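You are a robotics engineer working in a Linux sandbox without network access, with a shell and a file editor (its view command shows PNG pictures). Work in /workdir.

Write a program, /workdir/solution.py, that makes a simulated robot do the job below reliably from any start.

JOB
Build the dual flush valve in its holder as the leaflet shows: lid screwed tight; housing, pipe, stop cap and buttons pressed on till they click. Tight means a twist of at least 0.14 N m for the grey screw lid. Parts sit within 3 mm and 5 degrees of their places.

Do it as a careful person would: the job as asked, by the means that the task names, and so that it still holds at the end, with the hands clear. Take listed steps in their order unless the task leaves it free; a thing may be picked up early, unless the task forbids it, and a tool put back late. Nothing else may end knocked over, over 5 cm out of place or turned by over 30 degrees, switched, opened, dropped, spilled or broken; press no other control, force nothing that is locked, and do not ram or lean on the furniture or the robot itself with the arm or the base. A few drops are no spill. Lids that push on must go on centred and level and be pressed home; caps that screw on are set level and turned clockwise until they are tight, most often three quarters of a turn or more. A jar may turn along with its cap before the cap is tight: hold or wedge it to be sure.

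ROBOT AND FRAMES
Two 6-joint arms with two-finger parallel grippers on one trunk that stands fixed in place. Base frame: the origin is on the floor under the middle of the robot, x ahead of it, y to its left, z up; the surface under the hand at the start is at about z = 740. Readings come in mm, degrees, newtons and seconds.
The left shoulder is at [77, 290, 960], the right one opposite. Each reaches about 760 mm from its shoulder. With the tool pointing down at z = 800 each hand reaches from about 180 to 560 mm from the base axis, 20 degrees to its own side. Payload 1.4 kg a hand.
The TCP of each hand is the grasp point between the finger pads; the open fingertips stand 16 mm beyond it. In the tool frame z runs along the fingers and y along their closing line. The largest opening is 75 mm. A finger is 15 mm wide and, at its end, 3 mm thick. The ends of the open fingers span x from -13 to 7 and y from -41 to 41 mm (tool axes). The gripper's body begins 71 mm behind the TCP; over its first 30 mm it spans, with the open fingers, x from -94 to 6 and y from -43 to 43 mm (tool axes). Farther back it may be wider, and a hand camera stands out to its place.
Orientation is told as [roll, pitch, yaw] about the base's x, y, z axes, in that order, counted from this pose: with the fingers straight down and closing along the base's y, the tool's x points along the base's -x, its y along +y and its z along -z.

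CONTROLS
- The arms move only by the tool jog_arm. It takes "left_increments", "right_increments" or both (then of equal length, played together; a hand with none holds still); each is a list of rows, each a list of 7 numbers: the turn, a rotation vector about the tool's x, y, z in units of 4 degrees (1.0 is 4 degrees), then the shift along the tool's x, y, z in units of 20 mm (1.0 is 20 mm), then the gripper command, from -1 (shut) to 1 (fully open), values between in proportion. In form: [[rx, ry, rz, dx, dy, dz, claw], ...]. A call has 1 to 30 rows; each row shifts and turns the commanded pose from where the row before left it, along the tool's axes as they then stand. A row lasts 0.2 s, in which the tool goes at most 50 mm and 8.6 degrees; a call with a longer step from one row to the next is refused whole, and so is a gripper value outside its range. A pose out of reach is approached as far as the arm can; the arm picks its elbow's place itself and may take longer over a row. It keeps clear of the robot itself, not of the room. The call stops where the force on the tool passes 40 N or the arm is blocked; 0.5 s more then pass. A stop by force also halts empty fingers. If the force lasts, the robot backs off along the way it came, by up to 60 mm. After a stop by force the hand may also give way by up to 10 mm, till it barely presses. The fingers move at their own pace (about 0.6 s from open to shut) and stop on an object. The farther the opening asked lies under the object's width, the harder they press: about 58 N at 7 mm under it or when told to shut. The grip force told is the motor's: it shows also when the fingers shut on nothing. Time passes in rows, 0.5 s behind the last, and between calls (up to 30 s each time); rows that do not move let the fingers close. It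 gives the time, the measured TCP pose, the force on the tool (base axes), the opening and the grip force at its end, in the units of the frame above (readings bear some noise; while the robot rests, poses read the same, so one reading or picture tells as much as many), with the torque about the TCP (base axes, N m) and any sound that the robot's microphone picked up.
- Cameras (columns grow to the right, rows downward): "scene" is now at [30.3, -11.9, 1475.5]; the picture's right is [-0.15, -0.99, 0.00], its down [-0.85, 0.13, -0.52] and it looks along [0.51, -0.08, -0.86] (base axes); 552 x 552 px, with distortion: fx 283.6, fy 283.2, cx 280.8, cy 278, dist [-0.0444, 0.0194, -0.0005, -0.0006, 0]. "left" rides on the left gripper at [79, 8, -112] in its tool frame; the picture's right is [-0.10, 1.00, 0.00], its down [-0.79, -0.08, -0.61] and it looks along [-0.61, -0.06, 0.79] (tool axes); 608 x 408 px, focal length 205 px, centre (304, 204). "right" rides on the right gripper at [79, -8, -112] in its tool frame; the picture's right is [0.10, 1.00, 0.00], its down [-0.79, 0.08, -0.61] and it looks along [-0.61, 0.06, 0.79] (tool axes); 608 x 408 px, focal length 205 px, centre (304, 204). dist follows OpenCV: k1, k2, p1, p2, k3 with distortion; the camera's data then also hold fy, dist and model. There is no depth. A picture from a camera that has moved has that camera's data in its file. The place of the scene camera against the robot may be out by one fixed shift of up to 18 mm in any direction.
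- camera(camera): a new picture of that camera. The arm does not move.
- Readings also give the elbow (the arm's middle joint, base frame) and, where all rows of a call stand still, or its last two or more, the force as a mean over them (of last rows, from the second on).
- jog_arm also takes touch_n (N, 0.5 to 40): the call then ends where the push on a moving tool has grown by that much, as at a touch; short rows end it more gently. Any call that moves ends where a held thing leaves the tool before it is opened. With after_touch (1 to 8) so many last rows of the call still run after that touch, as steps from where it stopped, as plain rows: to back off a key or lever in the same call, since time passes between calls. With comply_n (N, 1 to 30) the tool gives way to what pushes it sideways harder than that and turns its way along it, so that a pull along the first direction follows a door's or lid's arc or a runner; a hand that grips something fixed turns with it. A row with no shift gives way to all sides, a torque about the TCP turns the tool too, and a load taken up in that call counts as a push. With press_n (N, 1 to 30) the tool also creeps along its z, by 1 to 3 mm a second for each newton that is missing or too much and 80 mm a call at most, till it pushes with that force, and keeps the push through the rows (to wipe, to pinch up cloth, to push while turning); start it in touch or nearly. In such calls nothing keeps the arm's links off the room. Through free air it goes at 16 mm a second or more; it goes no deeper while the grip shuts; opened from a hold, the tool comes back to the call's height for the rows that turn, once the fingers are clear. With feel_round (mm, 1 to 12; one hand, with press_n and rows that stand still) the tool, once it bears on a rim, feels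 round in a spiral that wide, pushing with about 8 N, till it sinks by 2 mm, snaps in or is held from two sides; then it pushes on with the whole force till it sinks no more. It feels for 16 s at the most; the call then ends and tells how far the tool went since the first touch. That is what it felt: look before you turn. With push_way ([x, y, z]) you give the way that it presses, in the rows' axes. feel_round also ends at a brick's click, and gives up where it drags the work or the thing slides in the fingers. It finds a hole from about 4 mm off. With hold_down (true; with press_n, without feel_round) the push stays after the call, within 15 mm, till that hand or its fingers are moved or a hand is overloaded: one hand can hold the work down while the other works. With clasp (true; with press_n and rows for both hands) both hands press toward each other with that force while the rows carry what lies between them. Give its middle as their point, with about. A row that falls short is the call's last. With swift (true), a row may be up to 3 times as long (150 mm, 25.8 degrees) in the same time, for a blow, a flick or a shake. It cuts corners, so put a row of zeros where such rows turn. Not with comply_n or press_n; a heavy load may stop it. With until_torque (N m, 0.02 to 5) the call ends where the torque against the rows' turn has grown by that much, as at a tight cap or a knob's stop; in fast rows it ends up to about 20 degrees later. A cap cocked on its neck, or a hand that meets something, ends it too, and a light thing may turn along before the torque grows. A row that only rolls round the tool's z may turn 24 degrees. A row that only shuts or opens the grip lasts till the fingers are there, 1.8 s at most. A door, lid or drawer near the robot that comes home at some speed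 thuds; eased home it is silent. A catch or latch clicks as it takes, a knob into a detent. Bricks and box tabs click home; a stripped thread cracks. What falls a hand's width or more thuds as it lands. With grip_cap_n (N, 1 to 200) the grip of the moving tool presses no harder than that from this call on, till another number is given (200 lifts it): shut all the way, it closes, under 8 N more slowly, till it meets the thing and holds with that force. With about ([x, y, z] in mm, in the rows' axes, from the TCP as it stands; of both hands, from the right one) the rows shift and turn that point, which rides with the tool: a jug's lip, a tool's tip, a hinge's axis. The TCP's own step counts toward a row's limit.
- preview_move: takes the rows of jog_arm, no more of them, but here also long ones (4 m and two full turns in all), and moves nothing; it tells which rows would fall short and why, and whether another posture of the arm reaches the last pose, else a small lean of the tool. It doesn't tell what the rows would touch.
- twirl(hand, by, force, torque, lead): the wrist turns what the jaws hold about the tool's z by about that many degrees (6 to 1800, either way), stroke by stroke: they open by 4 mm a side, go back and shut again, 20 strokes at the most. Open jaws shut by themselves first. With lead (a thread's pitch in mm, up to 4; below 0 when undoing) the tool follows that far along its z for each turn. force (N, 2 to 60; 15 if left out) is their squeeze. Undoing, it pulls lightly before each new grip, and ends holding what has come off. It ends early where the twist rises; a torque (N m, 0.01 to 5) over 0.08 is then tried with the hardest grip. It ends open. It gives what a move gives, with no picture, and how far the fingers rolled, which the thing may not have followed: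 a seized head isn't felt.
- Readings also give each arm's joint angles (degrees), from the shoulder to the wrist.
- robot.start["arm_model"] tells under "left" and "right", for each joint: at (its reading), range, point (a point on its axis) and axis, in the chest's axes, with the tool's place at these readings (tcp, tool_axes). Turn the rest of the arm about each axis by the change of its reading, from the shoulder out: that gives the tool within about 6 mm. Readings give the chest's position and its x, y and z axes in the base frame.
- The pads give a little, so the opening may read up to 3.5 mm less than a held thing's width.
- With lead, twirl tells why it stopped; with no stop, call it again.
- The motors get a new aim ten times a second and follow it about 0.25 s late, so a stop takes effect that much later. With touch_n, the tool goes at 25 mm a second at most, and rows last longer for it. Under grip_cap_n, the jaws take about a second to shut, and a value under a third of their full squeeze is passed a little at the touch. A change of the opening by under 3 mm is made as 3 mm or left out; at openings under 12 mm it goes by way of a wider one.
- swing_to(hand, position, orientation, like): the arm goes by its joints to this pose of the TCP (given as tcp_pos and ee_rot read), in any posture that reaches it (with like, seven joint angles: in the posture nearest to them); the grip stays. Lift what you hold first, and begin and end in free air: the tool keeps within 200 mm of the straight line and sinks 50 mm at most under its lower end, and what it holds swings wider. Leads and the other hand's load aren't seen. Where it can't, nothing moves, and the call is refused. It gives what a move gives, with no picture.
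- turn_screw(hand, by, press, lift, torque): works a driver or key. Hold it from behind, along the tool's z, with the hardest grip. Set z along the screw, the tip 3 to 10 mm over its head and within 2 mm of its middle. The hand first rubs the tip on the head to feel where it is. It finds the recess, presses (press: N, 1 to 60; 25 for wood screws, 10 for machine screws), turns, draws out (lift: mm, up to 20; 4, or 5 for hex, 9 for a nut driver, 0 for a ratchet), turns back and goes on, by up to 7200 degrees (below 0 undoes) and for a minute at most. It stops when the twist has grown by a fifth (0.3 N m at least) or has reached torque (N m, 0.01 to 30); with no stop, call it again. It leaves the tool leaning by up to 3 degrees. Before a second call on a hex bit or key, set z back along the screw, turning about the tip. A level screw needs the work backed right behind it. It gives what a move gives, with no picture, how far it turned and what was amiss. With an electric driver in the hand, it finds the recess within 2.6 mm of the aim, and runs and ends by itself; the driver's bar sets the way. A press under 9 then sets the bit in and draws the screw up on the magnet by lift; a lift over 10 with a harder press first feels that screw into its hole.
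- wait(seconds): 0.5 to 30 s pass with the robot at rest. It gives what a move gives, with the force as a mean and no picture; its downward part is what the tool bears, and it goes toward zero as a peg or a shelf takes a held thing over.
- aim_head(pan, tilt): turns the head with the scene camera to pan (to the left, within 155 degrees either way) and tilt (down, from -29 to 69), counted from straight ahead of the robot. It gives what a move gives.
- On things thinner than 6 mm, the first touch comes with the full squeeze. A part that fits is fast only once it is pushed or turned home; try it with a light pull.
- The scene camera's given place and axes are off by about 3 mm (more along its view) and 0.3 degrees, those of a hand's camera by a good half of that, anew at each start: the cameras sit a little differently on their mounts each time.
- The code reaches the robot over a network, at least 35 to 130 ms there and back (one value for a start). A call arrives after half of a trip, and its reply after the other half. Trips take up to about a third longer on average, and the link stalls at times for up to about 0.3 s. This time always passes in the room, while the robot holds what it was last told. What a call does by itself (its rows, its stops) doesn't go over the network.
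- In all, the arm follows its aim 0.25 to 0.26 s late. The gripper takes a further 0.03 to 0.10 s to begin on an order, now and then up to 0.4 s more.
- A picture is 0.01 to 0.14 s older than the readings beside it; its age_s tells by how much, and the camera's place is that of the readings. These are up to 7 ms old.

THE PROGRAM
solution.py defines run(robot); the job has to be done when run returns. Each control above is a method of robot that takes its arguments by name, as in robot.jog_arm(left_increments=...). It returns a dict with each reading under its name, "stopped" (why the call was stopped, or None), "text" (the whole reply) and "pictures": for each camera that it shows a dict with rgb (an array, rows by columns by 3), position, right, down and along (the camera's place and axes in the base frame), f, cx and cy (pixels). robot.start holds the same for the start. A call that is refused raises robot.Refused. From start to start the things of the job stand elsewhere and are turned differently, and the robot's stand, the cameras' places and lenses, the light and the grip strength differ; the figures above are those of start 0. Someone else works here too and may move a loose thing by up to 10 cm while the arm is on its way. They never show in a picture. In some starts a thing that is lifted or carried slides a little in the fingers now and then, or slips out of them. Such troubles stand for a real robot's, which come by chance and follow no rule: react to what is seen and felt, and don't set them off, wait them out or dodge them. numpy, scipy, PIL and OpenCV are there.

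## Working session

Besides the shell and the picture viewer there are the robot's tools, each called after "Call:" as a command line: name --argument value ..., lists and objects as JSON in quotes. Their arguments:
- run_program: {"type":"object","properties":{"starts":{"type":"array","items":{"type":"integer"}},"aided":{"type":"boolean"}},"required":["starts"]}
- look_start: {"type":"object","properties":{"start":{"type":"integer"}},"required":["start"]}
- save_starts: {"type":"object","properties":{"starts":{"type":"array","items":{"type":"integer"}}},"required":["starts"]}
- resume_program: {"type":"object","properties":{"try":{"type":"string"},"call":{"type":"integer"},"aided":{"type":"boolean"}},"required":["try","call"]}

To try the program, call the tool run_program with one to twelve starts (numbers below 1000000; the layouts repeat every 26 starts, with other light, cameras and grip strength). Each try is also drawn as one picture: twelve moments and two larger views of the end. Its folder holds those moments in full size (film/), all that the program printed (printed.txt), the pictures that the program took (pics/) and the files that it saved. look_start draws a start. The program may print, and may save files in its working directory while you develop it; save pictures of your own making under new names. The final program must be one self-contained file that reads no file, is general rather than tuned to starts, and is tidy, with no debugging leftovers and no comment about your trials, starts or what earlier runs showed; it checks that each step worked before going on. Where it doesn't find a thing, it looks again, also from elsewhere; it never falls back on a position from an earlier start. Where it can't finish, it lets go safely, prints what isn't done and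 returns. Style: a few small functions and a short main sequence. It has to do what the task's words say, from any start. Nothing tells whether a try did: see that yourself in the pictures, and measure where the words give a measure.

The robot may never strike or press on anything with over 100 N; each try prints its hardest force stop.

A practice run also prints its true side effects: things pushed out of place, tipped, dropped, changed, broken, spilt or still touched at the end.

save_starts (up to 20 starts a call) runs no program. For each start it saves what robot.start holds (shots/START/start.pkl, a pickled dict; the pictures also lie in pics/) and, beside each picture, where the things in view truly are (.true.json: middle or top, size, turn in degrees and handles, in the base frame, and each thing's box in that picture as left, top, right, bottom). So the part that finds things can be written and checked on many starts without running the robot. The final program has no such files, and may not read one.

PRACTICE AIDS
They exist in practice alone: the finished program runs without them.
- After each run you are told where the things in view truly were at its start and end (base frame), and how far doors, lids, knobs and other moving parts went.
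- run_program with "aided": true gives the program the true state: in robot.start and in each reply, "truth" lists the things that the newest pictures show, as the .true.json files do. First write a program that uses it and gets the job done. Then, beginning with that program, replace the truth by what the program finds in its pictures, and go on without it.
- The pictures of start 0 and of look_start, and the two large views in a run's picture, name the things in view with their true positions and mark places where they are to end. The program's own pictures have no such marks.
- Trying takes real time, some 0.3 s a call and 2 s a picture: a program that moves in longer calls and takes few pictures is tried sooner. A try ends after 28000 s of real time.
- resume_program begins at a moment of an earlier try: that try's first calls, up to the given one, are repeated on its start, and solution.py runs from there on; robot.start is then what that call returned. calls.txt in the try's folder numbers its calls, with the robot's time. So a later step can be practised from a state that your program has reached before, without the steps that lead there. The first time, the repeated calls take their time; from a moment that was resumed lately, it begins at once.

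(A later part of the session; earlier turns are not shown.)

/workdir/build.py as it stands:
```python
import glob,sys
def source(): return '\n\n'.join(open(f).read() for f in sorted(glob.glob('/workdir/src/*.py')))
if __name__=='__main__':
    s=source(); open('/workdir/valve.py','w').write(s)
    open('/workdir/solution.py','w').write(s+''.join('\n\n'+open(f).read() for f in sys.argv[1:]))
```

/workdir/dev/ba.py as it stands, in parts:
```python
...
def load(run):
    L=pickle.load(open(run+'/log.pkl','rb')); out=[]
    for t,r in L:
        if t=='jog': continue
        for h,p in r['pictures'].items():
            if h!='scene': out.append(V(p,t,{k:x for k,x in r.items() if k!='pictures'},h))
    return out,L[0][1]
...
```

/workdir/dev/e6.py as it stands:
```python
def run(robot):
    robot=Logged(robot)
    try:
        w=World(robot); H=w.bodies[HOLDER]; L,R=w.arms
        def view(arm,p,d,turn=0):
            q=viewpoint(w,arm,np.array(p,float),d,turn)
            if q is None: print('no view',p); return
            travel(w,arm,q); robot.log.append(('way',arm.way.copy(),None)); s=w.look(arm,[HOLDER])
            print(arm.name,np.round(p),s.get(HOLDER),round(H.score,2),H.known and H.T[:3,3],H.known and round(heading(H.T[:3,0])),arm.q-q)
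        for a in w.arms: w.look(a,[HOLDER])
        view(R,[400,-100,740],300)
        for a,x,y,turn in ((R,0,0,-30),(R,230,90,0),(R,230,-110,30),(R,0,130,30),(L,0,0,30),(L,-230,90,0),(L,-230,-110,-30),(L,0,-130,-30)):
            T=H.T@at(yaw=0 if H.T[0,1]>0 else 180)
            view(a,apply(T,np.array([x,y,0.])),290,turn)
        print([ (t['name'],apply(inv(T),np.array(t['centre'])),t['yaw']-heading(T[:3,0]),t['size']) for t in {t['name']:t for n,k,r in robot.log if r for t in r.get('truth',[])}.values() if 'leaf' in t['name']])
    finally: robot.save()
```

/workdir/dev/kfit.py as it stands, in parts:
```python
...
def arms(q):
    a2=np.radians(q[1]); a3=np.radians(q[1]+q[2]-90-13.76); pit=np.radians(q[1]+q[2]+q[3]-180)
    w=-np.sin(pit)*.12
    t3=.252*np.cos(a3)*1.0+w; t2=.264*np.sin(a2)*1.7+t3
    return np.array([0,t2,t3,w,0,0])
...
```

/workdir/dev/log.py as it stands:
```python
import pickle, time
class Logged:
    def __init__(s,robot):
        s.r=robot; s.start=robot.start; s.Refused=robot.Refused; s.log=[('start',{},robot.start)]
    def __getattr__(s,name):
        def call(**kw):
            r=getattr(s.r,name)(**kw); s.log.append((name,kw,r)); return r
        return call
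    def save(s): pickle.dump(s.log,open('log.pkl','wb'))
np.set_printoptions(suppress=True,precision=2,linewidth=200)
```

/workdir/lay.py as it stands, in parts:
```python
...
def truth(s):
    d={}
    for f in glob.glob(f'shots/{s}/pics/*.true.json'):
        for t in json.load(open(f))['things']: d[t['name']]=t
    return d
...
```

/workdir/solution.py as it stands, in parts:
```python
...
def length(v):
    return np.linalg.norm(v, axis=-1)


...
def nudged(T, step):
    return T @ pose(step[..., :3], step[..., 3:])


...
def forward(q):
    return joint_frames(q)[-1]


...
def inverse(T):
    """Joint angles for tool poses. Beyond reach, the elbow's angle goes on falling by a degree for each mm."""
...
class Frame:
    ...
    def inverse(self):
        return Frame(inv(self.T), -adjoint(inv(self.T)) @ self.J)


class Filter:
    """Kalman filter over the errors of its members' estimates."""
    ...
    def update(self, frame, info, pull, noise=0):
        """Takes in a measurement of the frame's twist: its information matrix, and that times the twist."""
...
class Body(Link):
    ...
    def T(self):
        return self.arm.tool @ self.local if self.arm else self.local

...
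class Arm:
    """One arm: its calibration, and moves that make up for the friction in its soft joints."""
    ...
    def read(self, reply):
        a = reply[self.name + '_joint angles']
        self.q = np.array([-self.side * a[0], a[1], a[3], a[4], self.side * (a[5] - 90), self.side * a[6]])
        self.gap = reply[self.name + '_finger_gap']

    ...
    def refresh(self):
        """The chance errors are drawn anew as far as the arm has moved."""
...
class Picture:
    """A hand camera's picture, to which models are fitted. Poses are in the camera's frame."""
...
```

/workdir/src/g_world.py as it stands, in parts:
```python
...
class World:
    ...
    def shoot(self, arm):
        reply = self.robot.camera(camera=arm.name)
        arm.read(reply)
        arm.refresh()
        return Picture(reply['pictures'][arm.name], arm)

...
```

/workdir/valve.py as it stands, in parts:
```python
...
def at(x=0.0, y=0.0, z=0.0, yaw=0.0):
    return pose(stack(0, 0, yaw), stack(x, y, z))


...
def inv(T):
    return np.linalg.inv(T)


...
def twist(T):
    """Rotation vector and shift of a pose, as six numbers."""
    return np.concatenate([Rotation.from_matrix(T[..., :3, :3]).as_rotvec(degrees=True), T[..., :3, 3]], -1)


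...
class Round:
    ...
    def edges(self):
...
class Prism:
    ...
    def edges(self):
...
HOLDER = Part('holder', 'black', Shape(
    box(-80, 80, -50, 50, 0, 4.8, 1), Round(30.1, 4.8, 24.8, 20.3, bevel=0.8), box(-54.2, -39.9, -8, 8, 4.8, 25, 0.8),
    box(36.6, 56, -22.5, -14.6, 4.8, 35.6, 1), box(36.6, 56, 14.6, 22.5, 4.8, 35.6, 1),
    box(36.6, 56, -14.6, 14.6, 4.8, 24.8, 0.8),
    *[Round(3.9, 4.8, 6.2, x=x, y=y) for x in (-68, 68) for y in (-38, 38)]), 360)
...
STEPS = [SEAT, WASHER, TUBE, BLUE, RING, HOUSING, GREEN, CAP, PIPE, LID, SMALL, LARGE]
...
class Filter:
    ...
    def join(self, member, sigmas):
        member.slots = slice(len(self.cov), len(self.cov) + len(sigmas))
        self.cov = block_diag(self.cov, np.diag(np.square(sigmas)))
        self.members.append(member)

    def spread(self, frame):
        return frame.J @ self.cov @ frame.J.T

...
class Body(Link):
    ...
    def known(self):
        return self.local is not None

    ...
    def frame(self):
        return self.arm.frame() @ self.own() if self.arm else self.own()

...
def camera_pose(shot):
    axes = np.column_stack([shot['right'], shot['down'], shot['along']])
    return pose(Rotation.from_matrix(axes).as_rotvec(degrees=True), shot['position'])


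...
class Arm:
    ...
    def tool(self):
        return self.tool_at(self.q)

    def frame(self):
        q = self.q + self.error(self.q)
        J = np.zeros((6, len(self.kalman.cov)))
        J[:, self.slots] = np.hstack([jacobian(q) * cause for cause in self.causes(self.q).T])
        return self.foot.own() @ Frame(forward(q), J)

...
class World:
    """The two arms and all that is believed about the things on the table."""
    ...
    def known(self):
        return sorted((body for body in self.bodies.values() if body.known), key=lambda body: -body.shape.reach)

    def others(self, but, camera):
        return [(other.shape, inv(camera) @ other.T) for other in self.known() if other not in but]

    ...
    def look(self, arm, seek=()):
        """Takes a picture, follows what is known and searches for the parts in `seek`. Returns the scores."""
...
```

```bash
cd /workdir && python - <<'E'
s=open('src/g_world.py').read()
s=s.replace("""        reply = self.robot.camera(camera=arm.name)
        arm.read(reply)
        arm.refresh()
        return Picture(reply['pictures'][arm.name], arm)""","""        arm.refresh()
        return Picture(self.robot.camera(camera=arm.name)['pictures'][arm.name], arm)""")
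open('src/g_world.py','w').write(s)
E
cat > dev/fake.py <<'E'
"""kinematic stand-in to catch plain bugs before a real try"""
import sys,pickle,numpy as np
sys.path.insert(0,'/workdir')
import runpy,os
os.chdir('/tmp'); g=runpy.run_path('/workdir/solution.py'); globals().update(g)
class Fake:
    class Refused(Exception): pass
    def __init__(s,n):
        s.start=pickle.load(open(f'/workdir/shots/{n}/start.pkl','rb')); s.r=dict(s.start)
        s.T={h:forward(Arm(s,Filter(),h).q) for h in('left','right')}
    def jog_arm(s,**kw):
        for h,sd in(('left',1),('right',-1)):
            for r in kw.get(h+'_increments',[]):
                st=np.array(r[:6])*[4,4,4,20,20,20]; assert length(st[:3])<8.6 and length(st[3:])<50,st
                s.T[h]=nudged(s.T[h],st)
            q=inverse(s.T[h]); s.r[h+'_joint angles']=[-sd*q[0],q[1],0,q[2],q[3],90+sd*q[4],sd*q[5]]
        return {**s.r,'stopped':None,'text':''}
    def camera(s,camera):
        p=dict(s.start['pictures'][camera]); s.n=getattr(s,'n',0)+1
        if s.n>2: p['rgb']=p['rgb']*0+100
        return {'pictures':{camera:p}}
run(Fake(int(sys.argv[1])))
E
python build.py dev/log.py dev/e6.py; time python dev/fake.py 0
```

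```text
right [ 400 -100  740] 0.0 0.87 [447.23 -47.75 740.  ] -90 [ 0.38  1.4  -0.55 -0.4  -0.3   0.4 ]
right [447. -48. 740.] 0.0 0.87 [447.23 -47.75 740.  ] -90 [-0.   0.  -0.   0.8  0.  -0.8]
right [ 538. -278.  740.] 0.0 0.87 [447.23 -47.75 740.  ] -90 [-0.76 -2.8   1.1  -0.8   0.6   0.8 ]
right [ 338. -278.  740.] 0.0 0.87 [447.23 -47.75 740.  ] -90 [ 0.76 -1.3   0.    0.8  -0.6   0.  ]
right [577. -48. 740.] 0.0 0.87 [447.23 -47.75 740.  ] -90 [-0.   2.8 -1.1  0.   0.6  0. ]
left [447. -48. 740.] 0.0 0.87 [447.23 -47.75 740.  ] -90 [-0.38  1.4  -0.55  0.4   0.3   0.4 ]
left [537. 182. 740.] 0.0 0.87 [447.23 -47.75 740.  ] -90 [ 0.76 -2.8   1.1  -0.   -0.6  -0.8 ]
left [337. 182. 740.] 0.0 0.87 [447.23 -47.75 740.  ] -90 [-0.76 -1.3  -0.    0.    0.6   0.  ]
left [317. -48. 740.] 0.0 0.87 [447.23 -47.75 740.  ] -90 [-0.   2.8 -1.1 -0.  -0.6  0. ]
[]
real	0m5.307s
user	0m6.728s
sys	0m0.212s
```

Call:
run_program --starts '[26,41]' --aided true

```text
start 26: the program ran to its end; ended at 45 s after 22 calls; force stops 0; side effects: none; picture: runs/010_start26/film.png
truly, at the start (base frame, mm): valve seat middle [490.0, 115.0, 798.0], turned -4.0 degrees; red seal washer middle [459.0, -197.0, 758.0], turned -84.0 degrees; grey lift tube middle [555.0, -251.0, 788.0], turned 42.0 degrees; blue float middle [376.0, -215.0, 755.0], turned 30.0 degrees; steel ring weight middle [309.0, -414.0, 744.0], turned -40.0 degrees; green float middle [310.0, -197.0, 754.0], turned 138.0 degrees; white valve housing middle [398.0, 234.0, 768.0], turned 95.0 degrees; black overflow pipe middle [470.0, -309.0, 808.0], turned -84.0 degrees; yellow stop cap middle [320.0, -279.0, 747.0], turned -55.0 degrees; grey screw lid middle [333.0, -87.0, 751.0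], turned 86.0 degrees; large flush button middle [359.0, 47.0, 748.0], turned -158.0 degrees; small flush button middle [581.0, 237.0, 748.0], turned -117.0 degrees; peg board middle [465.0, -254.0, 757.0], turned -84.0 degrees
truly, at the end (base frame, mm): red seal washer middle [459.0, -197.0, 758.0], turned -84.0 degrees; grey lift tube middle [555.0, -251.0, 788.0], turned 42.0 degrees; blue float middle [376.0, -215.0, 755.0], turned 30.0 degrees; steel ring weight middle [309.0, -414.0, 744.0], turned -40.0 degrees; green float middle [310.0, -197.0, 754.0], turned 138.0 degrees; white valve housing middle [398.0, 234.0, 768.0], turned 95.0 degrees; black overflow pipe middle [470.0, -309.0, 808.0], turned -84.0 degrees; yellow stop cap middle [320.0, -279.0, 747.0], turned -55.0 degrees; grey screw lid middle [333.0, -87.0, 751.0], turned 86.0 degrees; large flush button middle [359.0, 47.0, 748.0], turned -158.0 degrees; peg board middle [465.0, -254.0, 757.0], turned -84.0 degrees
right [ 400 -100  740] 0.7685758072685935 0.85 [443.01 -49.27 740.  ] -90 [ 0.14  0.56  0.11 -0.27  0.14 -0.1 ]
right [443. -49. 740.] 0.7700376535379138 0.85 [441.88 -49.66 740.  ] -90 [-0.25 -0.66  0.33  0.39  0.01  0.41]
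right [ 532. -280.  740.] 0.8343290049162365 0.85 [440.19 -51.11 740.  ] -89 [-0.37 -0.21  0.47 -0.43 -0.56 -0.6 ]
right [ 333. -282.  740.] 0.820454429253407 0.85 [440.22 -49.54 740.  ] -89 [ 0.77  0.16 -0.8   0.27  0.86  0.09]
right [570. -48. 740.] 0.8349058622645947 0.85 [440.28 -49.3  740.01] -90 [-0.23  0.68 -1.34 -0.14 -0.69  0.13]
left [440. -49. 740.] 0.7650371140023845 0.85 [442.62 -49.95 740.  ] -90 [-0.71 -0.26  1.08  0.1  -0.29  0.24]
left [531. 181. 740.] 0.8057343605278081 0.85 [443.41 -49.98 740.  ] -90 [ 1.11 -0.79  1.35 -1.    0.62  0.16]
left [333. 180. 740.] 0.8375067627357293 0.85 [443.88 -47.97 740.  ] -90 [-0.89  1.3  -2.5   0.88 -0.71 -0.29]
left [314. -48. 740.] 0.6644131198876153 0.85 [444.33 -47.88 740.  ] -90 [ 0.01  0.3  -0.91  0.3   0.66  0.01]
[('valve leaflet', array([ 83.99, 317.75, 133.28]), np.float64(1.8232854036472617), [420.0, 193.0, 265.0])]

start 41: the program ran to its end; ended at 44 s after 21 calls; force stops 0; side effects: none; picture: runs/010_start41/film.png
truly, at the start (base frame, mm): valve seat middle [559.0, -239.0, 798.0], turned 24.0 degrees; red seal washer middle [364.0, -303.0, 758.0], turned -135.0 degrees; grey lift tube middle [326.0, -491.0, 788.0], turned 52.0 degrees; blue float middle [429.0, -355.0, 755.0], turned 131.0 degrees; steel ring weight middle [312.0, -36.0, 744.0], turned -104.0 degrees; green float middle [242.0, -121.0, 754.0], turned -58.0 degrees; white valve housing middle [476.0, 41.0, 768.0], turned 136.0 degrees; black overflow pipe middle [284.0, -383.0, 808.0], turned -135.0 degrees; yellow stop cap middle [316.0, -216.0, 747.0], turned 53.0 degrees; grey screw lid middle [673.0, 219.0, 751.0], turned -104.0 degrees; large flush button middle [722.0, -110.0, 748.0],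 turned 100.0 degrees; small flush button middle [544.0, -89.0, 748.0], turned -33.0 degrees; peg board middle [323.0, -344.0, 757.0], turned -135.0 degrees
truly, at the end (base frame, mm): valve seat middle [559.0, -239.0, 798.0], turned 24.0 degrees; red seal washer middle [364.0, -303.0, 758.0], turned -135.0 degrees; grey lift tube middle [326.0, -491.0, 788.0], turned 52.0 degrees; blue float middle [429.0, -355.0, 755.0], turned 131.0 degrees; steel ring weight middle [312.0, -36.0, 744.0], turned -104.0 degrees; green float middle [242.0, -121.0, 754.0], turned -58.0 degrees; white valve housing middle [476.0, 41.0, 768.0], turned 136.0 degrees; black overflow pipe middle [284.0, -383.0, 808.0], turned -135.0 degrees; yellow stop cap middle [316.0, -216.0, 747.0], turned 53.0 degrees; grey screw lid middle [673.0, 219.0, 751.0], turned -104.0 degrees; large flush button middle [722.0, -110.0, 748.0], turned 100.0 degrees; small flush button middle [544.0, -89.0, 748.0], turned -33.0 degrees; peg board middle [323.0, -344.0, 757.0], turned -135.0 degrees; valve carton middle [355.0, -779.0, 790.0], turned -141.0 degrees
right [ 400 -100  740] None 0.68 [ 411.3  -133.29  740.  ] -132 [ 0.4   0.67  0.14 -0.51  0.1  -0.56]
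right [ 411. -133.  740.] 0.7132745496134086 0.72 [ 411.71 -138.34  740.  ] -133 [-0.48  0.22 -0.94  1.02 -0.33  0.72]
right [ 320. -368.  740.] 0.7210210286900316 0.72 [ 410.16 -135.    739.97] -134 [-0.12 -1.14  0.8  -0.51  0.27 -0.38]
no view [ 171.38 -224.34  739.42]
right [ 504. -225.  740.] 0.5762094163534879 0.72 [ 419.46 -131.73  739.97] -134 [ 0.58 -0.01  0.67 -0.29  0.19 -0.01]
left [ 419. -132.  740.] 0.734087117705875 0.72 [ 420.77 -133.35  739.97] -134 [-0.44 -0.3   1.17 -0.47 -0.41 -0.31]
left [645. -31. 740.] 0.824384675398254 0.72 [ 421.41 -134.85  739.97] -134 [ 1.1   0.92 -1.32  0.84  0.63  0.38]
left [503. 107. 740.] 0.8139653692874849 0.82 [ 421.28 -134.09  740.03] -134 [-0.42 -0.4   0.79 -0.61 -0.   -0.09]
left [328. -43. 740.] 0.7170208475354704 0.82 [ 420.32 -130.14  740.  ] -134 [-1.1  -0.39  0.19 -0.2  -0.35  0.21]
[('valve leaflet', array([ 22.81, 353.78, 132.8 ]), np.float64(-0.785206084978654), [420.0, 193.0, 265.0])]
```

```bash
cd /workdir && cat > dev/replay.py <<'E'
"""offline: feed the pictures of a logged try to the perception"""
import sys,pickle,time; sys.path.insert(0,'/workdir')
from valve import *
np.set_printoptions(suppress=True,precision=2,linewidth=200)
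NAMES=dict(zip(['valve seat','red seal washer','grey lift tube','blue float','steel ring weight','white valve housing','green float','yellow stop cap','black overflow pipe','grey screw lid','small flush button','large flush button'],STEPS))
class Stub:
    def __init__(s,start): s.start=start
    def camera(s,camera): return s.reply
def pictures(run):
    L=pickle.load(open(run+'/log.pkl','rb')); r=Stub(L[0][2]); w=World(r); w.truth={}; way=None
    for name,kw,rep in L:
        if rep: w.truth.update({NAMES[t['name']]:t for t in rep.get('truth',[]) if t['name'] in NAMES})
    for name,kw,rep in L:
        if name=='way': way=kw
        elif rep and 'time' in rep and 'left_joint angles' in rep:
            for a in w.arms: a.read(rep)
        elif name=='camera':
            a=w.arms[kw['camera']=='right']; r.reply=rep
            if way is not None: a.way=way
            yield w,a,rep['pictures'][a.name]
def draw(w,a,shot,k=1.5,scores={}):
    pic=Picture(shot,a); cam=a.tool@a.mount.local
    im=cv2.resize(shot['rgb'][...,::-1],None,fx=k,fy=k,interpolation=cv2.INTER_CUBIC)
    for b in w.known():
        e=pic.edges(b.shape,inv(cam)@b.T,w.others([b],cam))
        for u,o in zip(e.pixels,e.outer):
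            if o or k>2: cv2.circle(im,tuple(int(x) for x in ((u+.5)*k-.5)*16),8,(0,255,0) if o else (255,0,255),-1,cv2.LINE_AA,4)
        if len(e.pixels): cv2.putText(im,b.part.name.replace('valve ','')[:5]+(' %.2f'%scores[b.part] if scores.get(b.part) is not None else ''),tuple(int(x*k) for x in e.pixels.max(0)),0,.45,(255,255,255),1,cv2.LINE_AA)
    return im
def sheet(ims,n,f='/workdir/v/a.png'):
    ims=list(ims); ims+=[ims[0]*0]*(-len(ims)%n); cv2.imwrite(f,np.vstack([np.hstack(ims[i:i+n]) for i in range(0,len(ims),n)]))
E
cat > /tmp/a.py <<'E'
import sys; sys.path.insert(0,'/workdir')
from dev.replay import *
order=[HOLDER]+sorted(STEPS,key=lambda p:-p.shape.reach)
ims=[]
for i,(w,a,shot) in enumerate(pictures(sys.argv[1])):
    t=time.time(); sc=w.look(a,order if i>2 else [HOLDER])
    T=inv(at(60,300*a.side,960)@forward(a.q))@camera_pose(shot)
    print(i,a.name,round(time.time()-t,1),twist(T)[3:],' '.join(f"{p.name[:5]}:{sc.get(p) or 0:.2f}/{w.bodies[p].score:.2f}" for p in order))
    if i>2: ims.append(draw(w,a,shot,1.05,sc))
for p,t in w.truth.items():
    b=w.bodies[p]; print(p.name,b.known and b.centre-t['centre'],b.known and np.sqrt(np.diag(w.kalman.spread(b.frame()))))
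for a in w.arms: print(a.errors)
sheet(ims,3)
E
python /tmp/a.py runs/010_start26
```

```text
0 left 0.8 [  79.08    7.34 -112.52] holde:0.00/0.85 valve:0.00/0.00 housi:0.00/0.00 overf:0.00/0.00 lift :0.00/0.00 screw:0.00/0.00 large:0.00/0.00 small:0.00/0.00 blue :0.00/0.00 seal :0.00/0.00 green:0.00/0.00 ring :0.00/0.00 stop :0.00/0.00
1 right 0.7 [  78.74   -7.1  -112.37] holde:0.86/0.85 valve:0.00/0.00 housi:0.00/0.00 overf:0.00/0.00 lift :0.00/0.00 screw:0.00/0.00 large:0.00/0.00 small:0.00/0.00 blue :0.00/0.00 seal :0.00/0.00 green:0.00/0.00 ring :0.00/0.00 stop :0.00/0.00
2 right 0.6 [  78.3    -7.86 -112.6 ] holde:0.77/0.85 valve:0.00/0.00 housi:0.00/0.00 overf:0.00/0.00 lift :0.00/0.00 screw:0.00/0.00 large:0.00/0.00 small:0.00/0.00 blue :0.00/0.00 seal :0.00/0.00 green:0.00/0.00 ring :0.00/0.00 stop :0.00/0.00
3 right 4.4 [  78.38   -6.93 -112.58] holde:0.77/0.85 valve:0.00/0.76 housi:0.00/0.75 overf:0.00/1.06 lift :0.00/0.89 screw:0.00/0.00 large:0.00/0.77 small:0.00/0.00 blue :0.00/0.00 seal :0.00/1.00 green:0.00/0.00 ring :0.00/0.00 stop :0.00/0.00
4 right 4.3 [  78.83   -7.6  -112.49] holde:0.83/0.85 valve:0.00/0.76 housi:0.00/0.75 overf:0.40/1.06 lift :0.86/0.89 screw:0.00/0.00 large:0.00/0.77 small:0.00/0.00 blue :0.00/0.00 seal :1.01/1.00 green:0.00/0.00 ring :0.00/0.00 stop :0.00/0.00
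5 right 4.0 [  78.42   -7.65 -112.56] holde:0.83/0.85 valve:0.00/0.76 housi:0.78/0.78 overf:0.91/1.06 lift :0.00/0.89 screw:0.00/0.78 large:0.68/0.77 small:0.00/0.00 blue :0.00/0.97 seal :1.04/1.04 green:0.00/0.85 ring :0.00/0.00 stop :0.00/1.06
6 right 5.1 [  78.21   -7.33 -111.9 ] holde:0.83/0.85 valve:0.66/0.76 housi:0.71/0.78 overf:0.00/1.06 lift :0.00/0.89 screw:0.00/0.78 large:0.88/0.91 small:0.00/0.00 blue :0.00/0.97 seal :0.00/1.04 green:0.00/0.85 ring :0.00/0.00 stop :0.00/1.06
7 left 4.2 [  78.9     7.58 -112.55] holde:0.77/0.85 valve:0.78/0.76 housi:0.00/0.78 overf:1.02/1.06 lift :0.84/0.89 screw:0.79/0.78 large:0.89/0.91 small:0.00/0.78 blue :0.96/0.97 seal :0.95/1.04 green:0.86/0.85 ring :0.00/0.00 stop :0.63/1.06
8 left 3.9 [  79.11    7.26 -112.51] holde:0.81/0.85 valve:0.80/0.81 housi:0.00/0.78 overf:0.00/1.06 lift :0.79/0.89 screw:0.00/0.78 large:0.00/0.91 small:0.76/0.78 blue :0.00/0.97 seal :0.00/1.04 green:0.00/0.85 ring :0.00/0.00 stop :0.00/1.06
9 left 4.6 [  78.83    7.79 -112.76] holde:0.84/0.85 valve:0.90/0.81 housi:0.65/0.78 overf:0.00/1.06 lift :0.00/0.89 screw:0.00/0.78 large:0.77/0.91 small:0.86/0.86 blue :0.00/0.97 seal :0.00/1.04 green:0.00/0.85 ring :0.00/0.00 stop :0.00/1.06
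10 left 4.8 [  78.69    7.65 -112.48] holde:0.67/0.85 valve:0.00/0.81 housi:0.00/0.78 overf:0.00/1.06 lift :0.78/0.89 screw:0.70/0.78 large:1.01/0.91 small:0.00/0.86 blue :1.01/1.01 seal :0.96/1.04 green:0.95/0.96 ring :0.00/0.00 stop :0.00/1.06
valve seat [-4.14 -1.51 -0.77] [0.26 0.22 0.54 1.99 1.71 0.38]
seal washer [-5.53 -2.58  0.38] [ 0.29  0.29 10.    2.77  1.61  0.32]
lift tube [-6.21 -3.22 -1.05] [ 0.2   0.21 10.    3.11  2.    0.33]
blue float [-5.87 -2.52 -0.45] [ 0.3   0.3  10.    2.91  1.69  0.4 ]
ring weight False False
green float [-6.64 -1.97 -0.43] [ 0.3   0.3  10.    2.83  1.82  0.4 ]
housing [-2.88 -1.86  0.99] [0.33 0.47 0.88 1.86 1.1  1.57]
overflow pipe [-6.2  -3.71 -0.16] [ 0.18  0.19 10.    3.47  1.69  0.33]
stop cap [-7.86 -2.02 -0.51] [ 0.3   0.3  10.    3.28  1.68  0.36]
screw lid [-6.07 -1.65 -0.01] [0.29 0.28 1.33 1.55 2.23 0.33]
large button [-4.53 -1.59  4.21] [0.29 0.3  0.83 1.91 1.55 0.32]
small button [-3.07 -3.13  3.83] [0.3  0.3  1.38 1.85 2.8  0.41]
[[-0.03  0.05 -0.16 -0.7  -0.19 -0.82]
 [ 0.   -0.11  0.05  0.25  0.    0.  ]
 [ 0.41 -0.11 -0.44 -0.27 -0.2  -0.25]
 [-0.01 -0.05 -0.06 -0.05 -0.08  0.  ]
 [ 0.    0.02  0.02  0.01  0.04  0.03]]
[[-1.18  0.7  -0.66  3.44  0.04 -0.98]
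 [ 0.    0.18 -0.01  0.2   0.    0.  ]
 [ 0.4  -0.39 -0.91  0.41 -0.03 -0.23]
 [ 0.02  0.   -0.02  0.06  0.11  0.  ]
 [ 0.07  0.06  0.07  0.05  0.01 -0.03]]
```

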